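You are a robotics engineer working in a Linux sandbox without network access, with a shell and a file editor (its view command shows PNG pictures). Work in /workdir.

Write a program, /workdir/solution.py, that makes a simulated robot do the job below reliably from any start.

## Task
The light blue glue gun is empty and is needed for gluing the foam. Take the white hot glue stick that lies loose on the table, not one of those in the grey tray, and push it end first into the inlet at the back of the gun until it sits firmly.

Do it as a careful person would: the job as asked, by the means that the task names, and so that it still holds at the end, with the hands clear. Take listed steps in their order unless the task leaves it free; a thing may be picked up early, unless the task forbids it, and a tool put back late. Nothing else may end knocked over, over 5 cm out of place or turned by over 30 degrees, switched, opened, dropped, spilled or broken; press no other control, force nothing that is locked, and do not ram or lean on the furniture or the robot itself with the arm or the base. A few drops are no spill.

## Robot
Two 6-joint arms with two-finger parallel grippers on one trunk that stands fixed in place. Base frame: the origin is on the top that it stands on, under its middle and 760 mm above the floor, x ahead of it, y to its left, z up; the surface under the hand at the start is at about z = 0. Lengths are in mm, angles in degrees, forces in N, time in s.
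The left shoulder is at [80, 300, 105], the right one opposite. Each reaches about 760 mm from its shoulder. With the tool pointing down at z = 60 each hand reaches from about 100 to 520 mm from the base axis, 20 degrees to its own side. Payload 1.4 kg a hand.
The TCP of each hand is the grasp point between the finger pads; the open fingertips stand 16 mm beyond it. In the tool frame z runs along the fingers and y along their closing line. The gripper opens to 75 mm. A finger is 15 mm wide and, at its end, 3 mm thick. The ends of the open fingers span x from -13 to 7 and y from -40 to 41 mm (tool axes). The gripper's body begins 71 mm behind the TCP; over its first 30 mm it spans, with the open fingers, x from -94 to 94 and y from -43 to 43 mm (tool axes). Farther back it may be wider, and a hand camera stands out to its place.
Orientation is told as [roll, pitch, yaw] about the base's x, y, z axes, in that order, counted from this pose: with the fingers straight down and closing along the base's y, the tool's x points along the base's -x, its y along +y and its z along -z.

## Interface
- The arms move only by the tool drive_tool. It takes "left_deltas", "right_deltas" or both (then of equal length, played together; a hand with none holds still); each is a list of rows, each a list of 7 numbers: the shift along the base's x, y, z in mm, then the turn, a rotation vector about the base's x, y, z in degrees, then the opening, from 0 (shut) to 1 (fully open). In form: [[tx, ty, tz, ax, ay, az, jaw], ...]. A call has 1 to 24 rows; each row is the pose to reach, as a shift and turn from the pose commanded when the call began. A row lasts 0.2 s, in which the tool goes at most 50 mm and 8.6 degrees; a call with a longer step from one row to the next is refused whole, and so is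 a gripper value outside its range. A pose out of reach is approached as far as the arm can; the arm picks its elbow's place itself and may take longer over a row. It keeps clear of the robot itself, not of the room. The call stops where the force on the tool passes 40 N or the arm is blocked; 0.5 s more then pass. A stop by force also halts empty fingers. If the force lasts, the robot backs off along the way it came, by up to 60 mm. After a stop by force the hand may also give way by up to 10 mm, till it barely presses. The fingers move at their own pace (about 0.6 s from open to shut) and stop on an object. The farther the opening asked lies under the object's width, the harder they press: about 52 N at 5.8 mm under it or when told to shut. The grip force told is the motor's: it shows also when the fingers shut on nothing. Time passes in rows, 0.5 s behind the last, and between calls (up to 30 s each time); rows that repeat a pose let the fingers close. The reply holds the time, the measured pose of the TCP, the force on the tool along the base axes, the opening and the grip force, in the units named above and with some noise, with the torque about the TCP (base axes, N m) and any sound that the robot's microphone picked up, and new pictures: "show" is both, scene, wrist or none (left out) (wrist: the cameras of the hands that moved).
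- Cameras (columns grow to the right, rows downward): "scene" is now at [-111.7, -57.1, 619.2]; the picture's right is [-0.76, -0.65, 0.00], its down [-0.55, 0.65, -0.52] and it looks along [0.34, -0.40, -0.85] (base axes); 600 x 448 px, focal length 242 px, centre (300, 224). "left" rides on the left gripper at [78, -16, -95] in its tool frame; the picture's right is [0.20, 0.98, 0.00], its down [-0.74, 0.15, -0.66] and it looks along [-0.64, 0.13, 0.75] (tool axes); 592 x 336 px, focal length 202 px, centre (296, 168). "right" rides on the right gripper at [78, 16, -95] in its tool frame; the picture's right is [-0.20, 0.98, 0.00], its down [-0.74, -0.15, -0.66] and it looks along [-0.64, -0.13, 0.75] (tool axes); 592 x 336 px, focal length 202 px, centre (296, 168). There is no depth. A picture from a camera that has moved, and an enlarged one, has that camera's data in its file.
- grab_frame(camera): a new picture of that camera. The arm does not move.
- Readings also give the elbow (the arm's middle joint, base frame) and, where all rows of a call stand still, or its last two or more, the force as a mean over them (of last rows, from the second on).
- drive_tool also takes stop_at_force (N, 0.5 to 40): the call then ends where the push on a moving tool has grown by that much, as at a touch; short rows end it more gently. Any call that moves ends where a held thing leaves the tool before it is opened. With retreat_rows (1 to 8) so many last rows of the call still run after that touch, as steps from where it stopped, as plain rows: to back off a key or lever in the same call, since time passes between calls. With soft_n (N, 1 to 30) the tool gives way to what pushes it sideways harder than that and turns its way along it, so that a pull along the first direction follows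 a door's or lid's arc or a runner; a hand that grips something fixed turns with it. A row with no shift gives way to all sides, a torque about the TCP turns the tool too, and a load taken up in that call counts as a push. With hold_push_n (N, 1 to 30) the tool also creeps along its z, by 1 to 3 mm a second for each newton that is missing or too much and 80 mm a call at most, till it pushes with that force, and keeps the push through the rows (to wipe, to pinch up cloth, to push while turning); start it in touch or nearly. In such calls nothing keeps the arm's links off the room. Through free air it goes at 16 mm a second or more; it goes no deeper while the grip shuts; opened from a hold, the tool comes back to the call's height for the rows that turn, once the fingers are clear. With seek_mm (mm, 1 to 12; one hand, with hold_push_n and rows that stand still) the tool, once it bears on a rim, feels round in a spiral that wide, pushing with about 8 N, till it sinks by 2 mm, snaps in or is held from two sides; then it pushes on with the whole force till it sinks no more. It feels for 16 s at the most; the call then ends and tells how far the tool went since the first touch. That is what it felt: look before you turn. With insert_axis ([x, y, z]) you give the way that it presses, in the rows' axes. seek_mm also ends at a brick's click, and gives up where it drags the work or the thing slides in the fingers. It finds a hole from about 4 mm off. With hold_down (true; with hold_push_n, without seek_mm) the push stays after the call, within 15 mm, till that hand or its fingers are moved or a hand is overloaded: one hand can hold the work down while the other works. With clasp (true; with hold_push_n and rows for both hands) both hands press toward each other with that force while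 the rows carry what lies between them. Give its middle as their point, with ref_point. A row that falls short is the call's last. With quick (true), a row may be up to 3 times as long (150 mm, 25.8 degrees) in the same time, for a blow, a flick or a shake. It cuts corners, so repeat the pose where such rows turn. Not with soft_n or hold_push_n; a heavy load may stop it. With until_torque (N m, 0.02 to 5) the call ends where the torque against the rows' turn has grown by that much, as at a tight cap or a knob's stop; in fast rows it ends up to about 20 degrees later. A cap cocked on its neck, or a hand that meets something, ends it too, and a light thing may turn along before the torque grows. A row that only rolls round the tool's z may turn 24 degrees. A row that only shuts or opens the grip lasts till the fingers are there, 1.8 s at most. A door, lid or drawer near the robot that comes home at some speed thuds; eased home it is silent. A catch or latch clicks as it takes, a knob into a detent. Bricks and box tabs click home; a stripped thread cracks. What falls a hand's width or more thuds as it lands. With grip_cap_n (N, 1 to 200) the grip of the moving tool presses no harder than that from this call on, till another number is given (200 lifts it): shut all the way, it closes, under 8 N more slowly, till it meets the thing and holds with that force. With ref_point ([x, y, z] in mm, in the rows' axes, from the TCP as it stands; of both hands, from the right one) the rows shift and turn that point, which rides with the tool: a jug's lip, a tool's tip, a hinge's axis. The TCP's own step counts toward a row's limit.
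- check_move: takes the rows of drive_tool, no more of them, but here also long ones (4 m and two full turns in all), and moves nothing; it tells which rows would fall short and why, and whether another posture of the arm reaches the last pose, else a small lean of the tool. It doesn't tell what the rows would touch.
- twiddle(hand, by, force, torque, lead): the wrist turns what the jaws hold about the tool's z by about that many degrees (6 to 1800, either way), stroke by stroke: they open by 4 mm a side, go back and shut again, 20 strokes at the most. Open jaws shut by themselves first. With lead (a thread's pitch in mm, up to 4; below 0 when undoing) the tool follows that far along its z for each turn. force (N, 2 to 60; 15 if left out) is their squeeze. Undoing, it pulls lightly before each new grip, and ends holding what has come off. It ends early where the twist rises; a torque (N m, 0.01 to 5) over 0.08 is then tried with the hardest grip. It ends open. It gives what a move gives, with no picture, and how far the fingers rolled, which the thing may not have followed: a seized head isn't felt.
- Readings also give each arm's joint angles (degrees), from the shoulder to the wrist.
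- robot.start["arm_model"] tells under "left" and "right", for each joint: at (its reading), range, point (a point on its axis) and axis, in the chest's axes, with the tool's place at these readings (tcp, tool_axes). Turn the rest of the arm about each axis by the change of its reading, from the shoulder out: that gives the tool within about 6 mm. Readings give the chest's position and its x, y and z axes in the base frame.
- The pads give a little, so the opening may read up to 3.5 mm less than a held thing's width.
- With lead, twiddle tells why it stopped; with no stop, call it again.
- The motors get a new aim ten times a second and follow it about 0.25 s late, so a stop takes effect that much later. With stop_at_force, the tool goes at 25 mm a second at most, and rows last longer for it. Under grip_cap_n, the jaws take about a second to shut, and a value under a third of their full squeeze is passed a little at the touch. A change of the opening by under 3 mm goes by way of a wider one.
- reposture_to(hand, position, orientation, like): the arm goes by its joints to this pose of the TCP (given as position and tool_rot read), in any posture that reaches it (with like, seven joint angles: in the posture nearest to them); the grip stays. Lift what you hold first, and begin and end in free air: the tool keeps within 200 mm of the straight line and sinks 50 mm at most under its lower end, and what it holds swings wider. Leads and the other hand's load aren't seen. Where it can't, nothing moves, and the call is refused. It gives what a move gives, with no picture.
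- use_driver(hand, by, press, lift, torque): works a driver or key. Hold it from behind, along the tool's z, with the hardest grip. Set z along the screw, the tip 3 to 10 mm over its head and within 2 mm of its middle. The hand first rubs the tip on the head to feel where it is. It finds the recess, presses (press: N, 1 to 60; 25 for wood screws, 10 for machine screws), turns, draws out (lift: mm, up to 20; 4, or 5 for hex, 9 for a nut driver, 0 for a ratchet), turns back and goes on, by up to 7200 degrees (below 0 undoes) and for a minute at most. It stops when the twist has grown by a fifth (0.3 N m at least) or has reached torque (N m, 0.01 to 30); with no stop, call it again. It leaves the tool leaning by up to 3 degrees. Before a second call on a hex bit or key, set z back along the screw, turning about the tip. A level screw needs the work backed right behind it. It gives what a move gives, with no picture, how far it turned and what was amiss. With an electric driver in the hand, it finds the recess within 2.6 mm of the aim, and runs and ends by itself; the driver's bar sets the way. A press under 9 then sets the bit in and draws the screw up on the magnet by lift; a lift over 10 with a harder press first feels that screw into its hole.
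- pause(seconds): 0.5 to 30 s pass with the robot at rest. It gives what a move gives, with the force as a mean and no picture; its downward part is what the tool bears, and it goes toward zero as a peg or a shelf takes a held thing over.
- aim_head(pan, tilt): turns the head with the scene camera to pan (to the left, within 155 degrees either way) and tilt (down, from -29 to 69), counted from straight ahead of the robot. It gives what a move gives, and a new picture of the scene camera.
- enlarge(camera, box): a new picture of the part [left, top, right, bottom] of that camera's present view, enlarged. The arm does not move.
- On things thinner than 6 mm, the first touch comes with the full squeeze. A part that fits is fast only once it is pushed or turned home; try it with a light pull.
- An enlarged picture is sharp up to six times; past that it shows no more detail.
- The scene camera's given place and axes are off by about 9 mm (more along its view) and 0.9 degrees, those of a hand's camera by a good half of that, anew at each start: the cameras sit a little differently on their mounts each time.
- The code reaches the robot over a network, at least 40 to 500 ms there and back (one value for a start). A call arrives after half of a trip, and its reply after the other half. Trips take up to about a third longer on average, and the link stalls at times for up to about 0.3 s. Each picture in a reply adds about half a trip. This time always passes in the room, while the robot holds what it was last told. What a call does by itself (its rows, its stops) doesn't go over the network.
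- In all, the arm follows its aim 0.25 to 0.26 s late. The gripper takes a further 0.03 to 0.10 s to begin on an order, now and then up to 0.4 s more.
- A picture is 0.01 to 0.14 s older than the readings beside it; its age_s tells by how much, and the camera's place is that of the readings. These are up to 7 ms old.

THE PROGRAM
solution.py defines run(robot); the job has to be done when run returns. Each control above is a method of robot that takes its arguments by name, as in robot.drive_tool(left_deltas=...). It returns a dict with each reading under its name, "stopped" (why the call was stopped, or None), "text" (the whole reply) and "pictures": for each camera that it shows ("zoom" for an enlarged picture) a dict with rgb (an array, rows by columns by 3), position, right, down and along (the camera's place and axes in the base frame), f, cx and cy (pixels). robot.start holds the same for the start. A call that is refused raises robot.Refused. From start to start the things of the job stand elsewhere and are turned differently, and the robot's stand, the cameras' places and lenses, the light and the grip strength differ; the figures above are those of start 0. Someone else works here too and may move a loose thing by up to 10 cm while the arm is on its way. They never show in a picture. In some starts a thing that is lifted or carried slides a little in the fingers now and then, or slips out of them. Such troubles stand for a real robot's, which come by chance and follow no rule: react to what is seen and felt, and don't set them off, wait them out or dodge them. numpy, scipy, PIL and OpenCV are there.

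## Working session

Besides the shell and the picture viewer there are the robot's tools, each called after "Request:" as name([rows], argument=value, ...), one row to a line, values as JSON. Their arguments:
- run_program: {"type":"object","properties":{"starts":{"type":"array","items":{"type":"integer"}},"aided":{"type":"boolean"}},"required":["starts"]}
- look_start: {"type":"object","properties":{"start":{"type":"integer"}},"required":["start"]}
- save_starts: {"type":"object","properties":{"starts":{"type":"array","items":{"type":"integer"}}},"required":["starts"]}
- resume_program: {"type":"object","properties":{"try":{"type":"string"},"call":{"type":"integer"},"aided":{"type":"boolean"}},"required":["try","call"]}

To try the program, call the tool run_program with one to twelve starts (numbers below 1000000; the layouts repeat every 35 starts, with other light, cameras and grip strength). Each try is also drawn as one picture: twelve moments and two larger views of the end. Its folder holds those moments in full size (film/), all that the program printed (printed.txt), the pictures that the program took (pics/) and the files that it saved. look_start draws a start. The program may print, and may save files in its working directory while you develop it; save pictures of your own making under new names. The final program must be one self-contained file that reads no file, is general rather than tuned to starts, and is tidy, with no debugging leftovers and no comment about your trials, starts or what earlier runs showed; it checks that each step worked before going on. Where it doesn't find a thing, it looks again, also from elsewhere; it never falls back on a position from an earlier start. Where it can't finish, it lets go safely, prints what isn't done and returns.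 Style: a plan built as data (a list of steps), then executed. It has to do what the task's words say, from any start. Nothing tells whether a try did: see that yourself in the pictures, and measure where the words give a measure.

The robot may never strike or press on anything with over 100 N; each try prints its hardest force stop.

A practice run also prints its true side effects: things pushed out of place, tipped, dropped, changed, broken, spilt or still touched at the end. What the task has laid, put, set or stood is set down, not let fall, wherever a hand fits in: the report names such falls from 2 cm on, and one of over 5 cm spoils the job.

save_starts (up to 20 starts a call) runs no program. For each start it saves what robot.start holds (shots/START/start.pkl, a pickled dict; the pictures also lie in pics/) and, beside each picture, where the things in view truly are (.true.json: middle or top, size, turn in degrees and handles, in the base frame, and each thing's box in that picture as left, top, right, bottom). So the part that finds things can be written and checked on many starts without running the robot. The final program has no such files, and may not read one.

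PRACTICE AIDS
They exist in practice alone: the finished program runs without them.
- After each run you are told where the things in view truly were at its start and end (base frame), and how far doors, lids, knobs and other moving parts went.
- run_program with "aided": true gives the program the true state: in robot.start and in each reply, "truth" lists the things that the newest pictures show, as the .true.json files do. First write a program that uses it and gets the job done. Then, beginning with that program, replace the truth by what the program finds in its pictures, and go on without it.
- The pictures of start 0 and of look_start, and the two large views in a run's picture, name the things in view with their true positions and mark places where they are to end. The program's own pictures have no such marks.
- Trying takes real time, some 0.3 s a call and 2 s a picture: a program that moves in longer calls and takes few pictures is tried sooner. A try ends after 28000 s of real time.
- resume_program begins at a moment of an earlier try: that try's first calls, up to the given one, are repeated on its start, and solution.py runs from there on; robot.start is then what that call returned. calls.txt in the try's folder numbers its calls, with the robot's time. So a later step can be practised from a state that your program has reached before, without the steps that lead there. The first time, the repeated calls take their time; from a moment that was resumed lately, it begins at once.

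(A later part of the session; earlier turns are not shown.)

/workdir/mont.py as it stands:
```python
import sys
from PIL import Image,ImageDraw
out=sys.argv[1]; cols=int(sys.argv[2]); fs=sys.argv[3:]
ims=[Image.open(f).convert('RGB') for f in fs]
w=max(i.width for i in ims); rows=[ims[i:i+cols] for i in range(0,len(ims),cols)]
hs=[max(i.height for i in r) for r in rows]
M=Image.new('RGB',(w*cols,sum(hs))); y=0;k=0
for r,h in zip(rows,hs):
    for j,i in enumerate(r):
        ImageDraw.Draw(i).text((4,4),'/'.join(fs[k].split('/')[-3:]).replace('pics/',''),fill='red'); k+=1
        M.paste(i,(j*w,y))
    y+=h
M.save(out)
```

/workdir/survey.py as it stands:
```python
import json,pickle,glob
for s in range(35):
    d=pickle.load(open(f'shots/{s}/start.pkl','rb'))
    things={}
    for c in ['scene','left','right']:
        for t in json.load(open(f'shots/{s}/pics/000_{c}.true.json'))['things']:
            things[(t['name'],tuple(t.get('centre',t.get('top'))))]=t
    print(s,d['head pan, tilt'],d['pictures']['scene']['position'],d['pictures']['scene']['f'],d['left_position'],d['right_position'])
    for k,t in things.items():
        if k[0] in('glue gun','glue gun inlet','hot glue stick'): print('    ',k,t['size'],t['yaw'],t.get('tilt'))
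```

View /workdir/my/m.png

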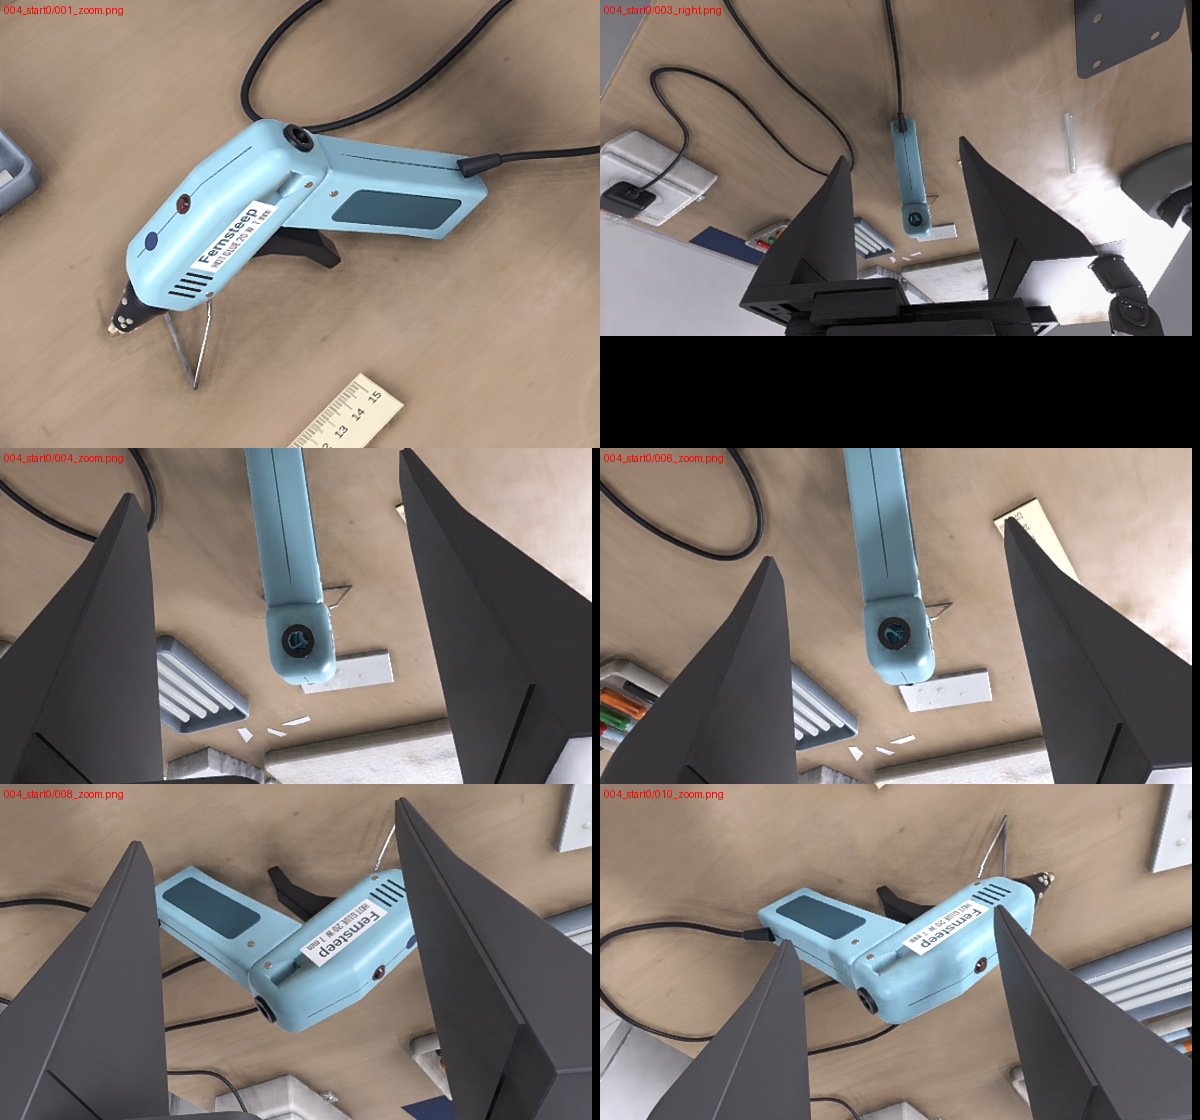

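```bash
cd /workdir
cat > kin.py <<'E'
import numpy as np
from scipy.spatial.transform import Rotation as Rot
R0=np.diag([-1.,1,-1])
def rot_of(rpy): return Rot.from_euler('xyz',rpy,degrees=True).as_matrix()@R0
def rpy_of(R): return Rot.from_matrix(R@R0).as_euler('xyz',degrees=True)
def unit(v): v=np.asarray(v,float); return v/np.linalg.norm(v,axis=-1,keepdims=True)
def turn(axis,deg): return Rot.from_rotvec(unit(axis)*deg,degrees=True).as_matrix()
UP,FORE,BEND,WRIST,HAND=264.0,252.3,13.77,73.8,166.6
LO=np.array([-140,-88,2,-88,-88,-118.]); HI=np.array([140,118,175,88,88,118.])
BASE={'left':np.array([60,300,105.]),'right':np.array([60,-300,105.])}
def fk(side,q):
    """q: swing (ccw), shoulder, elbow, wrist pitch, wrist yaw, roll"""
    a=np.radians(np.asarray(q,float)); s,c=np.sin,np.cos
    e=np.stack([c(a[...,0]),s(a[...,0]),0*a[...,0]],-1); n=np.stack([-e[...,1],e[...,0],0*a[...,0]],-1); z=np.array([0,0,1.])
    d=lambda t: s(t)[...,None]*e+c(t)[...,None]*z
    sh=BASE[side]+20*e; el=sh+UP*d(a[...,1]); w5=el+FORE*d(a[...,1]+a[...,2]-np.radians(BEND))
    t=a[...,1]+a[...,2]+a[...,3]; u=d(t); x0=d(t-np.pi/2)*-1
    x0=-x0*-1
    w6=w5+WRIST*u
    tz=c(a[...,4])[...,None]*u+s(a[...,4])[...,None]*n
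    x0=d(t+np.pi/2); y0=np.cross(tz,x0)
    tx=c(a[...,5])[...,None]*x0+s(a[...,5])[...,None]*y0
    R=np.stack([tx,np.cross(tz,tx),tz],-1)
    return w6+HAND*tz,R,(sh,el,w5,w6)
def ik(side,p,R):
    p=np.asarray(p,float); tz=R[...,2]; w=p-HAND*tz-BASE[side]
    a0=np.arctan2(w[...,1],w[...,0]); e=np.stack([np.cos(a0),np.sin(a0),0*a0],-1); n=np.stack([-e[...,1],e[...,0],0*a0],-1)
    a4=np.arcsin(np.clip((tz*n).sum(-1),-1,1)); t=np.arctan2((tz*e).sum(-1),tz[...,2])%(2*np.pi)
    r=np.hypot(w[...,0],w[...,1])-20-WRIST*np.sin(t); h=w[...,2]-WRIST*np.cos(t); D=np.hypot(r,h)
    cb=(D*D-UP*UP-FORE*FORE)/(2*UP*FORE); b=np.arccos(np.clip(cb,-1,1))
    a1=np.arctan2(r,h)-np.arctan2(FORE*np.sin(b),UP+FORE*np.cos(b)); a2=b+np.radians(BEND)
    x0=np.cos(t)[...,None]*e-np.sin(t)[...,None]*np.array([0,0,1.]); y0=np.cross(tz,x0)
    a5=np.arctan2((R[...,0]*y0).sum(-1),(R[...,0]*x0).sum(-1))
    q=np.degrees(np.stack([a0,a1,a2,t-a1-a2,a4,a5],-1))
    margin=np.minimum(np.minimum(q-LO,HI-q).min(-1),np.where(cb<1,np.degrees(b)-10,-100*(cb-1)-10))
    return q,margin
E
python3 - <<'E'
import sys; sys.path.insert(0,'/workdir')
from kin import *
for side,p,r,j in [('right',[245.0,-285.6,110.0],[0.2,-0.3,67.6],[15.0,-13.8,0.0,120.1,73.8,89.7,-52.6]),('right',[199.2,-161.8,106.7],[0.2,-0.1,-21.8],[34.0,-12.1,0.0,119.5,72.3,90.0,55.9]),('left',[398.6,297.8,131.4],[-0.3,-0.3,0.3],[0.2,24.8,0.0,72.8,82.1,89.7,0.5])]:
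    q,m=ik(side,p,rot_of(r)); print(q.round(1),m,j); pp,R,_=fk(side,q); print(pp,rpy_of(R))
E
```

```text
[  4.1 -19.1 123.8  75.4   0.4 -63.5] 12.638532466127828 [15.0, -13.8, 0.0, 120.1, 73.8, 89.7, -52.6]
[ 245.  -285.6  110. ] [ 0.2 -0.3 67.6]
[ 44.8 -16.9 123.1  73.6  -0.   66.6] 14.370172962929914 [34.0, -12.1, 0.0, 119.5, 72.3, 90.0, 55.9]
[ 199.2 -161.8  106.7] [  0.2  -0.1 -21.8]
[-0.2 14.3 87.  78.4 -0.3 -0.5] 9.575850059409916 [0.2, 24.8, 0.0, 72.8, 82.1, 89.7, 0.5]
[398.6 297.8 131.4] [-0.3 -0.3  0.3]
```

```bash
cd /workdir; python3 - <<'E'
s=open('kin.py').read()
s=s.replace("UP,FORE,BEND,WRIST,HAND=264.0,252.3,13.77,73.8,166.6","UP,FORE,BEND,WRIST,HAND,CRANK=264.0,252.3,13.77,73.8,166.6,43.8")
s=s.replace("return w6+HAND*tz,R","return w6+HAND*tz+CRANK*tx,R").replace("w=p-HAND*tz-BASE","w=p-HAND*tz-CRANK*R[...,0]-BASE")
s=s.replace("; x0=d(t-np.pi/2)*-1\n    x0=-x0*-1\n","\n")
open('kin.py','w').write(s)
E
python3 - <<'E'
import sys; sys.path.insert(0,'/workdir')
from kin import *
for side,p,r,j in [('right',[245.0,-285.6,110.0],[0.2,-0.3,67.6],[15.0,-13.8,0.0,120.1,73.8,89.7,-52.6]),('right',[199.2,-161.8,106.7],[0.2,-0.1,-21.8],[34.0,-12.1,0.0,119.5,72.3,90.0,55.9]),('left',[398.6,297.8,131.4],[-0.3,-0.3,0.3],[0.2,24.8,0.0,72.8,82.1,89.7,0.5])]:
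    q,m=ik(side,p,rot_of(r)); print(q.round(1),m,j); pp,R,_=fk(side,q); print(pp,rpy_of(R))
E
cat > lib1.py <<'E'
import pickle
def proj(pic,P):
    d=np.asarray(P,float)-pic['position']
    z=d@pic['along']
    return np.stack([pic['cx']+pic['f']*(d@pic['right'])/z,pic['cy']+pic['f']*(d@pic['down'])/z],-1)
def zoom(robot,cam,pic,P,r):
    u=proj(pic,P); d=(np.asarray(P)-pic['position'])@pic['along']; h=pic['f']*r/d
    H,W=pic['rgb'].shape[:2]; h=min(h,H/2); w=h*W/H
    u=np.clip(u,[w,h],[W-w,H-h])
    return robot.enlarge(camera=cam,box=[int(u[0]-w),int(u[1]-h),int(u[0]+w),int(u[1]+h)])
class Arm:
    def __init__(s,robot,side):
        s.robot=robot; s.side=side; s.last=robot.start; s.jaw=1.0
        s.p,s.R=s.meas()
    def meas(s): return np.array(s.last[s.side+'_position'],float),rot_of(s.last[s.side+'_tool_rot'])
    def q(s): return ik(s.side,s.p,s.R)[0]
    def play(s,poses,hold=1,quiet=False,**kw):
        while poses:
            part,poses=poses[:22],poses[22:]
            rows=[[float(v) for v in (*(p-s.p),*Rot.from_matrix(R@s.R.T).as_rotvec(degrees=True),s.jaw)] for p,R in part]
            if not poses: rows+=[rows[-1]]*hold
            s.last=s.robot.drive_tool(**{s.side+'_deltas':rows},**({k:v for k,v in kw.items() if k!='show'} if poses else kw))
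            s.p,s.R=part[-1]
            if s.last['stopped']:
                print('STOP',s.last['stopped']); s.p,s.R=s.meas(); break
        mp,mR=s.meas()
        if not quiet: print(s.side[0],'cmd',s.p.round(1),'err',(mp-s.p).round(1),Rot.from_matrix(mR@s.R.T).as_rotvec(degrees=True).round(1),'F',s.last[s.side+'_wrist_force'],'gap',s.last[s.side+'_finger_gap'],'t',s.last['time'])
        return s.last
    def go(s,p,R=None,jaw=None,step=30,astep=8,**kw):
        p=np.array(p,float); R=s.R if R is None else R
        if jaw is not None: s.jaw=jaw
        d=p-s.p; rv=Rot.from_matrix(R@s.R.T).as_rotvec(degrees=True)
        n=int(max(1,np.ceil(np.linalg.norm(d)/step),np.ceil(np.linalg.norm(rv)/astep)))
        poses=[(s.p+d*(i+1)/n,Rot.from_rotvec(rv*(i+1)/n,degrees=True).as_matrix()@s.R) for i in range(n)]
        m=min(ik(s.side,*x)[1] for x in poses)
        if m<0: print('UNREACHABLE',m)
        return s.play(poses,**kw)
    def goq(s,q,jaw=None,**kw):
        if jaw is not None: s.jaw=jaw
        q0=s.q()
        for n in range(1,200):
            P,R,_=fk(s.side,np.linspace(q0,q,n+1))
            if np.linalg.norm(np.diff(P,axis=0),axis=1).max()<40 and np.degrees(Rot.from_matrix(R[1:]@R[:-1].transpose(0,2,1)).magnitude()).max()<8: break
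        return s.play(list(zip(P[1:],R[1:])),**kw)
E
cat > ex2.py <<'E'
def view_poses(side,c,rng,n):
    out=[]
    while len(out)<n:
        q=rng.uniform(LO+6,HI-6,(200000,6)); q[:,0]=rng.uniform(-70,70,len(q))
        P,R,(sh,el,w5,w6)=fk(side,q)
        sg=1 if side=='right' else -1
        cam=P+R@np.array([78,16*sg,-95.]); al=R@unit([-.64,-.13*sg,.75]); dn=R@unit([-.74,-.15*sg,-.66])
        d=c-cam; D=np.linalg.norm(d,axis=1); d/=D[:,None]
        ok=((d*al).sum(1)>0.85)&((d*dn).sum(1)<-0.3)&(D>170)&(D<260)&(P[:,2]>140)&(cam[:,2]>150)&(w6[:,2]>180)&(w5[:,2]>200)&(P[:,1]>-380)&(P[:,0]>170)&(cam[:,0]>130)&(cam[:,1]>-400)&(P[:,0]<520)&(w6[:,1]>-420)
        out+=list(zip(q[ok],d[ok]))
    ch=[out[0]]
    while len(ch)<8: ch.append(max(out,key=lambda o:min(np.linalg.norm(o[1]-x[1]) for x in ch)))
    return sorted([x[0] for x in ch],key=lambda q:q[5])
def run(robot):
    T={t['name']:t for t in robot.start['truth']}
    g=T['glue gun']; c=np.array(g['centre']); yaw=g['yaw']
    R=Arm(robot,'right'); rng=np.random.default_rng(0); log=[]
    s=robot.aim_head(pan=-25,tilt=55)
    for q in view_poses('right',c,rng,150):
        hi=R.q().copy(); hi[1]=min(hi[1],0)-10; hi[2]=75; R.goq(hi,quiet=True)
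        hi=q.copy(); hi[1]=min(hi[1],0)-10; hi[2]=75; R.goq(hi,quiet=True)
        r=R.goq(q,show='both',hold=2); print(q.round(),r['right_joint angles'])
        z=zoom(robot,'right',r['pictures']['right'],c,75)
        z2=zoom(robot,'scene',r['pictures']['scene'],R.p-70*R.R[:,2],150)
        log.append((r,z,z2))
    pickle.dump(log,open('log.pkl','wb'))
E
cat kin.py lib1.py ex2.py > solution.py
```

```text
[ 14.9 -13.8 120.   73.8   0.4 -52.7] 14.226159309914095 [15.0, -13.8, 0.0, 120.1, 73.8, 89.7, -52.6]
[ 245.  -285.6  110. ] [ 0.2 -0.3 67.6]
[ 34.1 -12.1 119.5  72.4   0.   55.9] 15.614436011941976 [34.0, -12.1, 0.0, 119.5, 72.3, 90.0, 55.9]
[ 199.2 -161.8  106.7] [  0.2  -0.1 -21.8]
[-0.2 24.7 72.9 82.1 -0.3 -0.5] 5.890211409895059 [0.2, 24.8, 0.0, 72.8, 82.1, 89.7, 0.5]
[398.6 297.8 131.4] [-0.3 -0.3  0.3]
```

Request:
run_program(starts=[0], aided=true)

```text
start 0: the program ran to its end; ended at 62 s after 51 calls; force stops 0; side effects: none; picture: runs/005_start0/film.png
truly, at the start (base frame, mm): glue gun inlet top [288.0, -177.0, 69.0], turned -84.0 degrees; bamboo board middle [361.0, 284.0, 8.0], turned -97.0 degrees; glue gun cord middle [346.0, -352.0, 6.0]; card fence middle [300.0, 300.0, 16.0], turned -126.0 degrees; felt pen middle [301.0, 237.0, 21.0], turned -37.0 degrees; glue gun middle [282.0, -194.0, 53.0], turned 68.0 degrees; glue gun trigger middle [284.0, -187.0, 29.0], turned to -0.0 degrees (shut 0.0, open 24.0); glue gun plug middle [558.0, -370.0, 45.0], turned -90.0 degrees; long foam slab middle [565.0, 270.0, 11.0], turned -96.0 degrees; foam crumb middle [545.0, 398.0, 3.0], turned -25.0 degrees; pen cap middle [254.0, 174.0, 22.0], turned -37.0 degrees; foam crumb middle [508.0, 152.0, 3.0], turned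 -75.0 degrees; pen cap middle [540.0, -167.0, 10.0], turned 179.0 degrees; pen cap middle [570.0, -171.0, 10.0], turned 180.0 degrees; hot glue stick middle [430.0, -85.0, 7.0], turned -5.0 degrees; hot glue stick middle [446.0, -87.0, 7.0], turned -4.0 degrees
truly, at the end (base frame, mm): hot glue stick middle [106.0, -120.0, 4.0], turned -71.0 degrees; glue gun inlet top [288.0, -177.0, 69.0], turned -84.0 degrees; bamboo board middle [361.0, 284.0, 8.0], turned -97.0 degrees; card fence middle [300.0, 300.0, 16.0], turned -126.0 degrees; felt pen middle [301.0, 237.0, 21.0], turned -37.0 degrees; long foam slab middle [565.0, 270.0, 11.0], turned -96.0 degrees; foam crumb middle [545.0, 398.0, 3.0], turned -25.0 degrees; pen cap middle [254.0, 174.0, 22.0], turned -37.0 degrees; foam crumb middle [508.0, 152.0, 3.0], turned -75.0 degrees; craft chick middle [581.0, 436.0, 38.0], turned -104.0 degrees; small foam block middle [538.0, 85.0, 11.0], turned -81.0 degrees; card offcut middle [438.0, 45.0, 0.0], turned -70.0 degrees; foam egg middle [552.0, 515.0, 27.0], turned -160.0 degrees; card offcut middle [410.0, 36.0, 0.0], turned 0.0 degrees; foam wing middle [660.0, 346.0, 5.0], turned -110.0 degrees; foam wing middle [667.0, 311.0, 5.0], turned 75.0 degrees
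truly, parts that move: glue gun trigger turns from 0 (shut) to 24 (open) degrees: -0 at the start, -0 to -0 on the way, -0 at the end; wire stand turns from 0 (shut) to 125 (open) degrees: -0 at the start, -0 to -0 on the way, -0 at the end
r cmd [ 283.3 -274.1  148. ] err [-0.1  4.5  0.3] [-0.1 -0.2 -0.1] F [-0.1, 0.5, 0.4] gap 75.3 t 12.9
[-18. -13. 116.  79.  47. -91.] [-16.4, -14.3, 0.0, 116.5, 77.9, 42.8, -88.8]
r cmd [ 235.5 -178.5  184. ] err [-152.7   -9.6  194.7] [ 11.2 -23.   98.6] F [0.1, 0.1, 0.6] gap 75.3 t 25.2
[ 69. -39. 130.  60. -31. -61.] [121.9, -58.5, 0.0, 92.0, 87.5, 103.6, -113.0]
r cmd [ 199.2 -235.2  140.8] err [-122.2   60.8  266.5] [-15.1 -67.5 107.5] F [0.3, 1.1, 1.3] gap 75.3 t 33.9
[ 68. -73. 147.  59. -30. -34.] [136.1, -55.2, 0.0, 87.2, 87.5, 113.2, -114.6]
r cmd [ 224.9 -228.1  169.7] err [-113.2   21.7  142.6] [ 29.1 118.  -38.3] F [-0.5, 1.8, -0.3] gap 75.3 t 42.0
[  1. -57. 136.  59.  11.  62.] [159.3, -87.6, 0.0, 107.3, 87.2, 113.3, -98.6]
r cmd [ 329.9 -206.9  177.2] err [-217.7    4.7  136.2] [ 28.7  89.4 -30.5] F [-0.1, -0.7, 2.3] gap 75.3 t 48.1
[  8. -12. 106.  68.   4.  81.] [162.3, -87.8, 0.0, 106.9, 87.6, 114.7, -98.8]
r cmd [ 279.6 -270.5  150.2] err [-166.    65.8  165.2] [35.4 59.8  3.6] F [1.4, -0.3, 2.2] gap 75.3 t 52.3
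[-16. -16. 117.  79.  17.  95.] [160.1, -87.7, 0.0, 107.0, 87.0, 114.3, -99.5]
r cmd [ 268.  -147.3  167.9] err [-155.8  -52.8  144.1] [ 45.2  93.6 -72.6] F [0.1, -1.3, 2.4] gap 75.3 t 56.4
[ 51. -10. 105.  80. -36.  99.] [163.0, -87.5, 0.0, 107.0, 87.6, 115.4, -96.8]
r cmd [ 270.  -302.9  142.4] err [-145.1   94.5  191.5] [37.2 44.2 41.4] F [-0.7, 1.0, 0.7] gap 75.3 t 60.5
[-40. -22. 131.  77.  36. 103.] [157.1, -87.6, 0.0, 105.1, 85.1, 115.5, -104.6]
```

```bash
cd /workdir; python3 - <<'E'
s=open('lib1.py').read()
s=s.replace("""        mp,mR=s.meas()
""","""            if np.linalg.norm(s.meas()[0]-s.p)>15:
                print('OFF',s.p.round(),ik(s.side,s.p,s.R)[0].round(),[l for l in s.last['text'].split('\\n') if not l.startswith(('left_','chest','head'))], s.robot.check_move(**{s.side+'_deltas':rows[:1]})['text']); raise SystemExit
        mp,mR=s.meas()
""")
open('lib1.py','w').write(s)
E
cat kin.py lib1.py ex2.py > solution.py
```

```text
(no output)
```

Request:
run_program(starts=[0], aided=true)

```text
start 0: the program ran to its end; ended at 23 s after 10 calls; force stops 0; side effects: none; picture: runs/006_start0/film.png
truly, at the start (base frame, mm): glue gun inlet top [288.0, -177.0, 69.0], turned -84.0 degrees; bamboo board middle [361.0, 284.0, 8.0], turned -97.0 degrees; glue gun cord middle [346.0, -352.0, 6.0]; card fence middle [300.0, 300.0, 16.0], turned -126.0 degrees; felt pen middle [301.0, 237.0, 21.0], turned -37.0 degrees; glue gun middle [282.0, -194.0, 53.0], turned 68.0 degrees; glue gun trigger middle [284.0, -187.0, 29.0], turned to -0.0 degrees (shut 0.0, open 24.0); glue gun plug middle [558.0, -370.0, 45.0], turned -90.0 degrees; long foam slab middle [565.0, 270.0, 11.0], turned -96.0 degrees; foam crumb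 middle [545.0, 398.0, 3.0], turned -25.0 degrees; pen cap middle [254.0, 174.0, 22.0], turned -37.0 degrees; foam crumb middle [508.0, 152.0, 3.0], turned -75.0 degrees; pen cap middle [540.0, -167.0, 10.0], turned 179.0 degrees; pen cap middle [570.0, -171.0, 10.0], turned 180.0 degrees; hot glue stick middle [430.0, -85.0, 7.0], turned -5.0 degrees; hot glue stick middle [446.0, -87.0, 7.0], turned -4.0 degrees
truly, at the end (base frame, mm): hot glue stick middle [106.0, -120.0, 4.0], turned -71.0 degrees; glue gun inlet top [288.0, -177.0, 69.0], turned -84.0 degrees; bamboo board middle [361.0, 284.0, 8.0], turned -97.0 degrees; card fence middle [300.0, 300.0, 16.0], turned -126.0 degrees; felt pen middle [301.0, 237.0, 21.0], turned -37.0 degrees; long foam slab middle [565.0, 270.0, 11.0], turned -96.0 degrees; foam crumb middle [545.0, 398.0, 3.0], turned -25.0 degrees; pen cap middle [254.0, 174.0, 22.0], turned -37.0 degrees; foam crumb middle [508.0, 152.0, 3.0], turned -75.0 degrees; craft chick middle [581.0, 436.0, 38.0], turned -104.0 degrees; small foam block middle [538.0, 85.0, 11.0], turned -81.0 degrees; card offcut middle [438.0, 45.0, 0.0], turned -70.0 degrees; foam egg middle [552.0, 515.0, 27.0], turned -160.0 degrees; card offcut middle [410.0, 36.0, 0.0], turned 0.0 degrees; foam wing middle [660.0, 346.0, 5.0], turned -110.0 degrees; foam wing middle [667.0, 311.0, 5.0], turned 75.0 degrees
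truly, parts that move: glue gun trigger turns from 0 (shut) to 24 (open) degrees: -0 at the start, -0 to -0 on the way, -0 at the end; wire stand turns from 0 (shut) to 125 (open) degrees: -0 at the start, -0 to -0 on the way, -0 at the end
r cmd [ 283.3 -274.1  148. ] err [-0.8  5.3  0.2] [ 0.2 -0.1  0.1] F [-0.1, 0.5, 0.3] gap 75.3 t 12.6
[-18. -13. 116.  79.  47. -91.] [-16.4, -14.3, 0.0, 116.6, 78.1, 42.6, -88.9]
OFF [  30. -240.  297.] [-30. -27. 102. 144.   3.  39.] ['time: 22.9', 'right_position: [85.3, -188.8, 381.9]', 'right_tool_rot: [-56.6, 25.5, -149.7]', 'right_wrist_force: [-1.3, -0.5, -0.5]', 'right_moment: [0.03, 0.04, 0.03]', 'right_finger_gap: 75.3', 'right_finger_force: 0.2', 'right_joint angles: [118.9, -57.8, 0.0, 91.1, 87.3, 102.6, -112.4]', 'right_elbow: [158.4, -478.9, 246.3]', 'right hand out of reach, approached as far as the arm can: row 15 (row 15: joint 4 at its end (1 is at the shoulder); short by 13.0 mm and 8.0 degrees)', "right joints allow a turn about the tool's z of: [40.0, 0.0]"] right hand would fall short: row 1 (row 1: joint 4 at its end (1 is at the shoulder); short by 11.0 mm and 7.0 degrees; no clear posture reaches the last pose from here; it does with the tool turned by [11.0, 8.0, 6.0] degrees about the base axes)
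```

```bash
cd /workdir; python3 - <<'E'
s=open('kin.py').read()
s=s.replace("    return q,margin","    return q,np.minimum(margin,(np.hypot(w[...,0],w[...,1])-70)/3)")
open('kin.py','w').write(s)
s=open('ex2.py').read()
s=s.replace("hi=R.q().copy(); hi[1]=min(hi[1],0)-10; hi[2]=75;","hi=R.q().copy(); hi[1]=5; hi[2]=75; hi[3]=70;").replace("hi=q.copy(); hi[1]=min(hi[1],0)-10; hi[2]=75;","hi=q.copy(); hi[1]=5; hi[2]=75; hi[3]=70;")
s=s.replace("ok=((d*al)","ok=(ik(side,P,R)[1]>8)&(np.abs(ik(side,P,R)[0]-q).max(1)<1)&((d*al)")
open('ex2.py','w').write(s)
E
cat kin.py lib1.py ex2.py > solution.py
```

```text
(no output)
```

Request:
run_program(starts=[0], aided=true)

```text
start 0: the program ran to its end; ended at 74 s after 41 calls; force stops 0; side effects: none; picture: runs/007_start0/film.png
truly, at the start (base frame, mm): glue gun inlet top [288.0, -177.0, 69.0], turned -84.0 degrees; bamboo board middle [361.0, 284.0, 8.0], turned -97.0 degrees; glue gun cord middle [346.0, -352.0, 6.0]; card fence middle [300.0, 300.0, 16.0], turned -126.0 degrees; felt pen middle [301.0, 237.0, 21.0], turned -37.0 degrees; glue gun middle [282.0, -194.0, 53.0], turned 68.0 degrees; glue gun trigger middle [284.0, -187.0, 29.0], turned to -0.0 degrees (shut 0.0, open 24.0); glue gun plug middle [558.0, -370.0, 45.0], turned -90.0 degrees; long foam slab middle [565.0, 270.0, 11.0], turned -96.0 degrees; foam crumb middle [545.0, 398.0, 3.0], turned -25.0 degrees; pen cap middle [254.0, 174.0, 22.0], turned -37.0 degrees; foam crumb middle [508.0, 152.0, 3.0], turned -75.0 degrees; pen cap middle [540.0, -167.0, 10.0], turned 179.0 degrees; pen cap middle [570.0, -171.0, 10.0], turned 180.0 degrees; hot glue stick middle [430.0, -85.0, 7.0], turned -5.0 degrees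; hot glue stick middle [446.0, -87.0, 7.0], turned -4.0 degrees
truly, at the end (base frame, mm): hot glue stick middle [106.0, -120.0, 4.0], turned -71.0 degrees; glue gun inlet top [288.0, -177.0, 69.0], turned -84.0 degrees; bamboo board middle [361.0, 284.0, 8.0], turned -97.0 degrees; glue gun middle [282.0, -194.0, 53.0], turned 68.0 degrees; card fence middle [300.0, 300.0, 16.0], turned -126.0 degrees; glue gun cord middle [346.0, -352.0, 6.0]; felt pen middle [301.0, 237.0, 21.0], turned -37.0 degrees; glue gun trigger middle [284.0, -187.0, 29.0], turned to -0.0 degrees (shut 0.0, open 24.0); long foam slab middle [565.0, 270.0, 11.0], turned -96.0 degrees; foam crumb middle [545.0, 398.0, 3.0], turned -25.0 degrees; pen cap middle [254.0, 174.0, 22.0], turned -37.0 degrees; wire stand middle [305.0, -135.0, 9.0], turned to -0.0 degrees (shut 0.0, open 125.0); foam crumb middle [508.0, 152.0, 3.0], turned -75.0 degrees; craft chick middle [581.0, 436.0, 38.0], turned -104.0 degrees; ruler middle [212.0, -90.0, 1.0], turned -87.0 degrees; small foam block middle [538.0, 85.0, 11.0], turned -81.0 degrees
truly, parts that move: glue gun trigger turns from 0 (shut) to 24 (open) degrees: -0 at the start, -0 to -0 on the way, -0 at the end; wire stand turns from 0 (shut) to 125 (open) degrees: -0 at the start, -0 to -0 on the way, -0 at the end
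r cmd [ 283.3 -274.1  148. ] err [1.2 5.2 0.1] [-0.1 -0.3  0.1] F [1.8, -0.4, 0.1] gap 75.3 t 14.7
[-18. -13. 116.  79.  47. -91.] [-16.1, -14.1, 0.0, 116.4, 77.7, 42.8, -88.6]
r cmd [ 235.5 -178.5  184. ] err [-1.   0.8 -0.3] [-0.1  0.1  0.3] F [0.9, -0.5, 0.7] gap 75.3 t 23.3
[ 69. -39. 130.  60. -31. -61.] [69.1, -38.5, 0.0, 129.8, 60.2, 121.4, -60.5]
r cmd [ 240.4 -217.3  157. ] err [-2.1  0.2  1.3] [-0.2  0.2  0.1] F [-0.8, 0.6, 1.6] gap 75.3 t 31.6
[ 56. -44. 136.  52. -35. -13.] [56.6, -43.7, 0.0, 135.0, 53.4, 124.8, -12.6]
r cmd [ 261.1 -152.   142.2] err [-2.5  1.  -0.7] [-0.2  0.2  0. ] F [-1.0, -1.1, -0.7] gap 75.3 t 39.1
[ 47. -18. 118.  57. -21.  18.] [48.1, -17.9, 0.0, 117.9, 57.0, 111.6, 18.5]
r cmd [ 256.5 -240.2  156.3] err [1.  1.6 0.8] [-0.   0.3  0.1] F [-0.7, 0.2, 1.7] gap 75.3 t 48.5
[ -1. -46. 135.  59.   7.  83.] [-0.7, -45.8, 0.0, 134.2, 58.7, 83.0, 83.6]
r cmd [ 270.3 -178.6  146. ] err [-2.6 -2.6  0.5] [0.2 0.  0.1] F [-0.6, -2.0, -0.7] gap 75.3 t 56.5
[ 42. -21. 120.  67. -32.  91.] [42.1, -22.3, 0.0, 119.9, 67.2, 122.1, 91.2]
r cmd [ 294.4 -220.9  151.4] err [ 0.6 -1.   0.8] [-0.1 -0.2 -0. ] F [3.2, -0.1, 1.0] gap 75.3 t 64.3
[  7. -13. 111.  75.   2.  95.] [7.2, -13.4, 0.0, 111.1, 75.1, 88.5, 94.5]
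r cmd [ 270.  -302.9  142.4] err [ 0.6 -3.  -0.2] [ 0.4 -0.  -0.1] F [-0.5, 2.3, -0.5] gap 75.3 t 72.8
[-40. -22. 131.  77.  36. 103.] [-40.7, -21.5, 0.0, 131.1, 76.8, 53.8, 102.5]
```

```bash
cd /workdir; P=runs/007_start0/pics; Z=($(ls $P/*zoom.png)); python3 mont.py my/m.png 3 ${Z[0]} ${Z[2]} ${Z[4]} ${Z[6]} ${Z[8]} ${Z[10]} ${Z[12]} ${Z[14]}; python3 mont.py my/m2.png 3 ${Z[1]} ${Z[3]} ${Z[7]} ${Z[9]} ${Z[11]} ${Z[15]}
```

```text
(no output)
```

View /workdir/my/m.png

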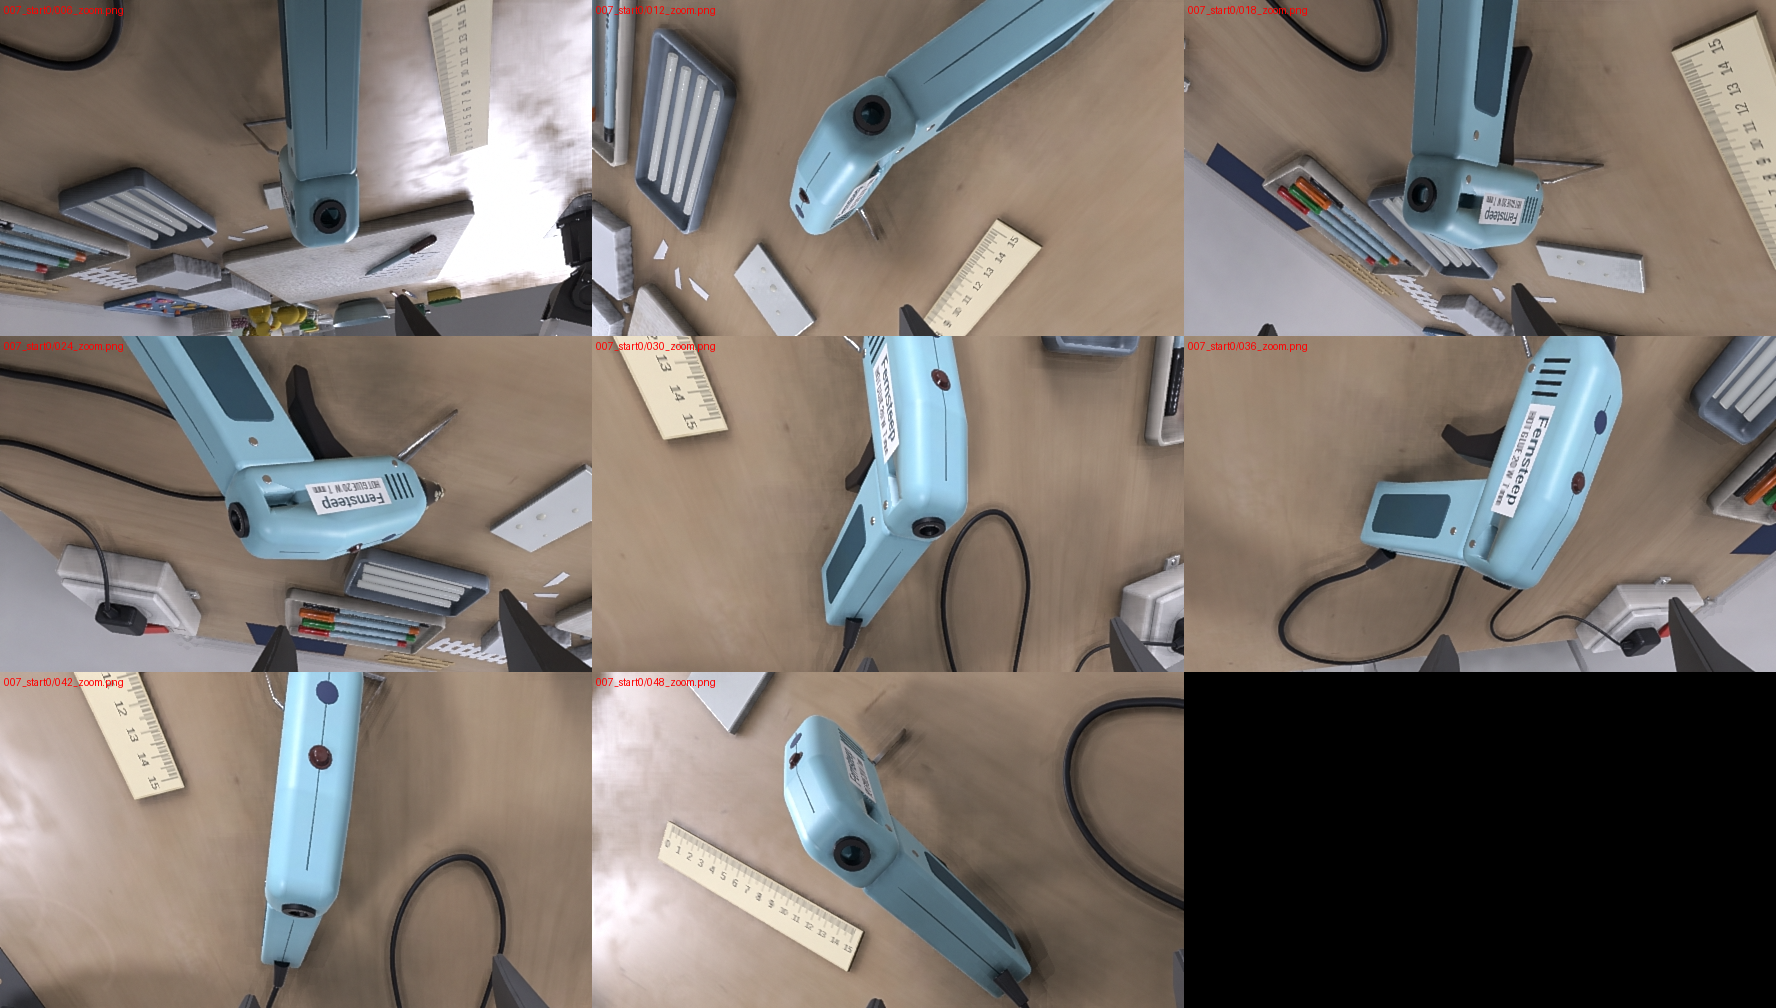

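View /workdir/my/m2.png

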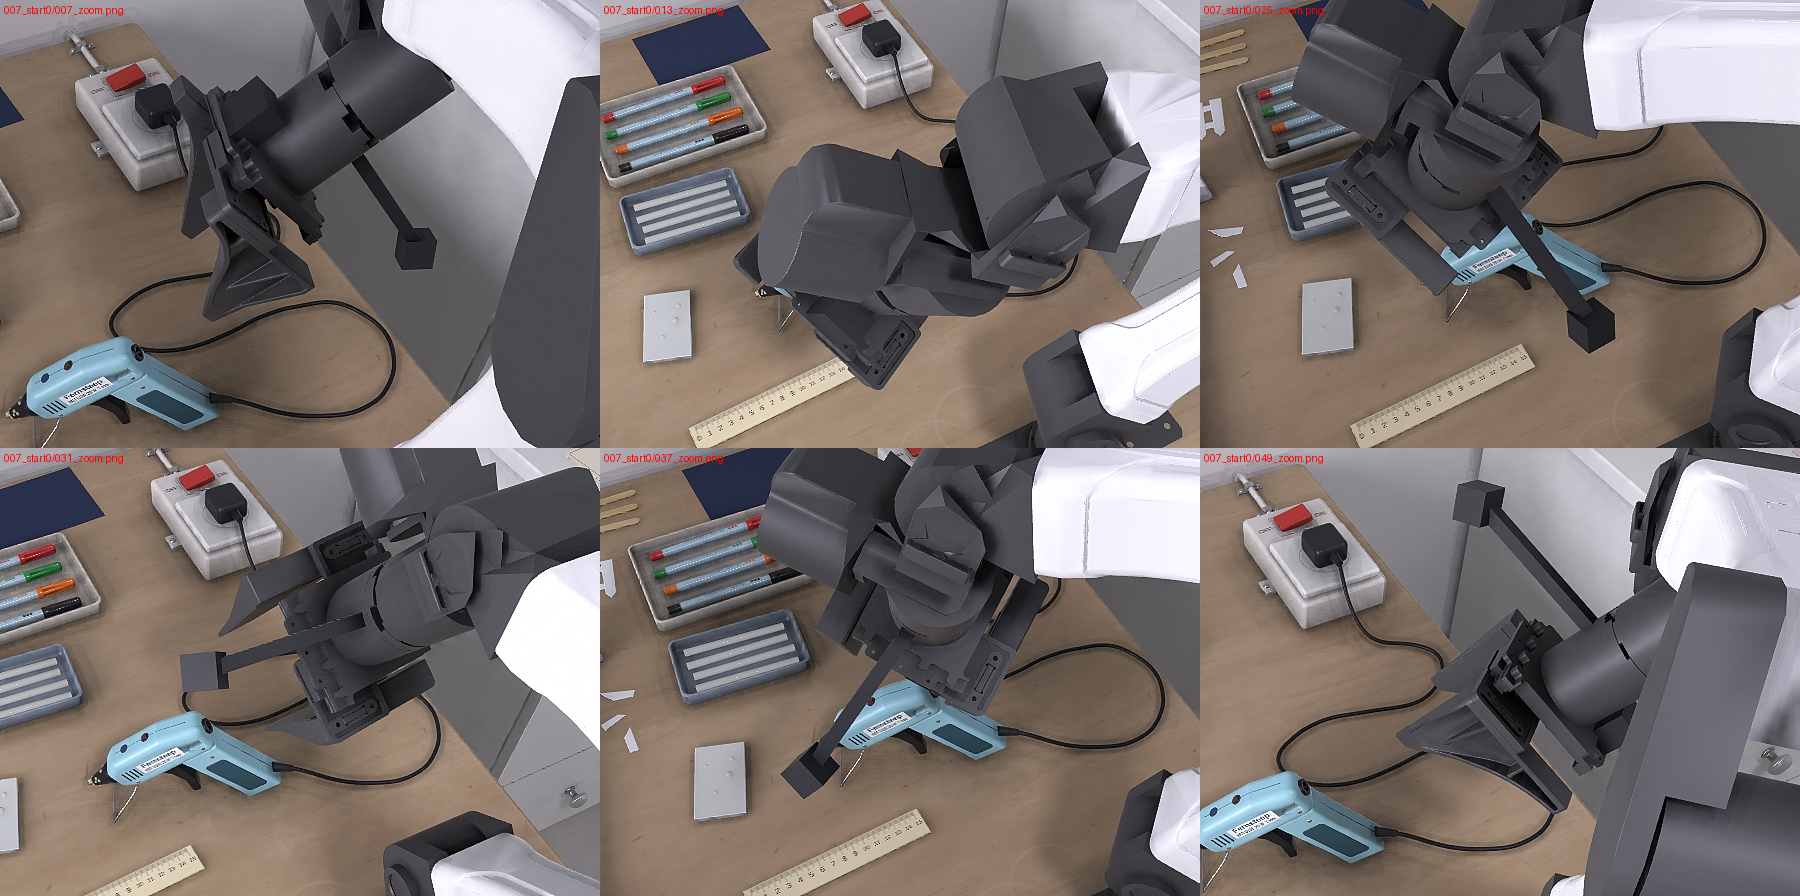

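```bash
cd /workdir; cp runs/007_start0/log.pkl my/views0.pkl 2>/dev/null || find . -name log.pkl; cat > ba.py <<'E'
import pickle,numpy as np,cv2
from scipy.optimize import least_squares
from kin import *
log=pickle.load(open('my/views0.pkl','rb'))
pics=[l[1]['pictures']['zoom'] for l in log]; wide=[l[0]['pictures']['right'] for l in log]
off=[(0,0),(592,0),(1184,0),(0,336),(592,336),(1184,336),(0,672),(592,672)]
O=[dict(ring=(328,216)),
dict(ring=(872,115),led=(805,195),dot=(799,211),A=(931,128),B=(899,150),foot=(879,240),r1=(1000,219),r2=(1042,247)),
dict(ring=(1419,194),A=(1476,135),B=(1469,178),C=(1536,174),foot=(1603,165),r1=(1673,50),r2=(1757,14)),
dict(ring=(237,520),A=(253,441),B=(267,478),C=(395,463),led=(353,549),dot=(391,538),tip=(445,494),foot=(458,410),L1=(306,483),L2=(386,480),L3=(390,503),L4=(313,515)),
dict(ring=(929,528),led=(941,379),A=(873,521),B=(885,505),r1=(727,430),r2=(664,440)),
dict(led=(1578,483),dot=(1600,422),A=(1453,531),B=(1473,544),C=(1531,367),L2=(1530,403),L3=(1555,406),L4=(1512,519),L1=(1492,510)),
dict(ring=(298,912),led=(320,757),dot=(327,692),r1=(184,787),r2=(135,799)),
dict(ring=(851,853),led=(795,761),dot=(797,740),r1=(864,935),r2=(849,971),r3=(669,822),r4=(658,858))]
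O=[{k:np.array(v)-o for k,v in d.items()} for d,o in zip(O,off)]
sc=pickle.load(open('shots/0/start.pkl','rb'))['pictures']['scene']; sc=dict(sc,f=1574.4,cx=799.9,cy=259.7)
pics.append(sc); O.append({k:np.array(v) for k,v in dict(ring=(298,137),led=(183,204),dot=(151,241),A=(334,193),B=(308,185),C=(210,295),tip=(111,333),foot=(195,389),r1=(361,373),r2=(404,404),L1=(279,218),L4=(261,201),L2=(211,274),L3=(193,259)).items()})
O[0].update(r1=np.array((429,5)),r4=np.array((487,148)),r3=np.array((451,156)))
del O[0]['r1']
names=sorted({k for d in O for k in d})
c=np.array([282,-194,0.]); G=turn([0,0,1],68)
def cams(x):
    out=[]
    for i,p in enumerate(pics):
        R=Rot.from_rotvec(x[6*i:6*i+3],degrees=True).as_matrix()@np.stack([p['right'],p['down'],p['along']],1)
        out.append((p['position']+x[6*i+3:6*i+6],R))
    return out
n=len(pics)
def res(x):
    P={k:c+G@x[6*n+3*j:6*n+3*j+3] for j,k in enumerate(names)}; L={k:x[6*n+3*j:6*n+3*j+3] for j,k in enumerate(names)}
    r=[]
    for (t,R),p,d in zip(cams(x),pics,O):
        for k,u in d.items():
            v=R.T@(P[k]-t); r+=list((p['f']*v[:2]/v[2]+[p['cx'],p['cy']]-u)/1.0)
    r+=list(x[:6*n]/np.tile([4,4,4,10,10,10],n))
    r+=[L[k][1]*5 for k in('ring','led','dot','tip')]+[(L[k][2]-1.5)*3 for k in('r1','r2','r3','r4')]+[(L['foot'][2]-.5)*3]
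    m=sum(P[k] for k in('r1','r2','r3','r4'))/4; r+=list((m[:2]-[212,-90])*1.0)
    r+=[(L['tip'][0]-90.5)*1]
    return np.array(r)
x=np.r_[np.zeros(6*n),np.tile([0,0,50.],len(names))]
for j,k in enumerate(names):
    if k[0]=='r' and k!='ring': x[6*n+3*j:6*n+3*j+3]=G.T@(np.array([212,-130,0])-c)
s=least_squares(res,x,loss='soft_l1',f_scale=2); x=s.x
print(np.sqrt((s.fun**2).mean()),np.abs(s.fun).max())
print(x[:6*n].reshape(-1,6).round(1))
L={k:x[6*n+3*j:6*n+3*j+3] for j,k in enumerate(names)}
for k in names: print(k,L[k].round(1))
a=L['tip']-L['ring']; print(np.linalg.norm(a),np.degrees(np.arctan2(a[2],a[0])),G.T@(np.array([288,-177,69])-c),np.linalg.norm(L['r1']-L['r3']))
pickle.dump((pics,cams(x),c,G),open('my/ba0.pkl','wb'))
E
python3 ba.py
```

```text
0.9429156729945497 7.429360540705574
[[ -0.4  -4.5   1.2   3.4  -3.1  -3.6]
 [ -0.4  -0.5   1.    0.    4.7  -0.4]
 [ -0.5  -0.8   1.9  -0.1  -1.8  -1.5]
 [ -0.7   1.4  -0.    1.7   2.7  -1.1]
 [ -0.4  -1.5   0.8  -6.6   3.   -2.3]
 [  2.7  -1.2   3.  -12.9  -6.1  -1.6]
 [  0.6  -1.3   1.   -6.4   1.8  -1.5]
 [ -0.8  -2.9   0.4  -7.2   3.2   3. ]
 [  0.4   1.3  -0.9   6.7   4.9   4. ]]
A [-18.4  12.3  66.4]
B [-10.6  13.7  80.5]
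C [45.9  9.9 30.4]
L1 [ 4.1 16.4 76. ]
L2 [39.2 16.4 52.7]
L3 [45.  11.9 58.7]
L4 [ 9.4 15.4 86.7]
dot [55.  -0.  67.8]
foot [68.5 31.7  0.4]
led [36.2  0.1 82.8]
r1 [ 2.7 59.1  1.6]
r2 [-7.8 82.1  1.4]
r3 [148.8 125.9   1.5]
r4 [139.5 149.    1.6]
ring [-15.1  -0.1  94. ]
tip [89.9 -0.  18.6]
129.20302102027046 -35.6765855993465 [18.00976509  0.80520896 69.        ] 160.64633641160773
```

```bash
cd /workdir
cat > ex3.py <<'E'
def run(robot):
    R=Arm(robot,'right'); log=[]
    s=robot.aim_head(pan=-10,tilt=45); cam=s['pictures']['scene']['position']
    hi=R.q().copy(); hi[1]=5; hi[2]=75; hi[3]=70; R.goq(hi,quiet=True)
    for ax,jaws in((0,(1,0.1)),(1,(0.1,))):
        best=None
        for p in [(x,y,z) for x in(200,250,300) for y in(0,50,-50) for z in(160,200,250)]:
            p=np.array(p,float)
            for a in range(0,360,10):
              for sg in(1,-1):
                v=unit(cam-p)*sg; e=unit(np.cross(v,[0,0,1])); z=turn(v,a)@e
                M=np.stack([v,np.cross(z,v),z],1) if ax==0 else np.stack([np.cross(v,z),v,z],1)
                q,m=ik('right',p,M)
                if z[2]<0.1 and (best is None or m>best[0]): best=(m,q,sg)
        print(best)
        for j in jaws:
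            r=R.goq(best[1],jaw=j,show='both',hold=4); p,M=R.meas()
            z2=zoom(robot,'scene',r['pictures']['scene'],p+M@[-20,0,-90],150)
            log.append((p,M,ax,z2['pictures']['zoom'],r['pictures']['right']))
    pickle.dump(log,open('log.pkl','wb'))
E
cat kin.py lib1.py ex3.py > solution.py
```

```text
(no output)
```

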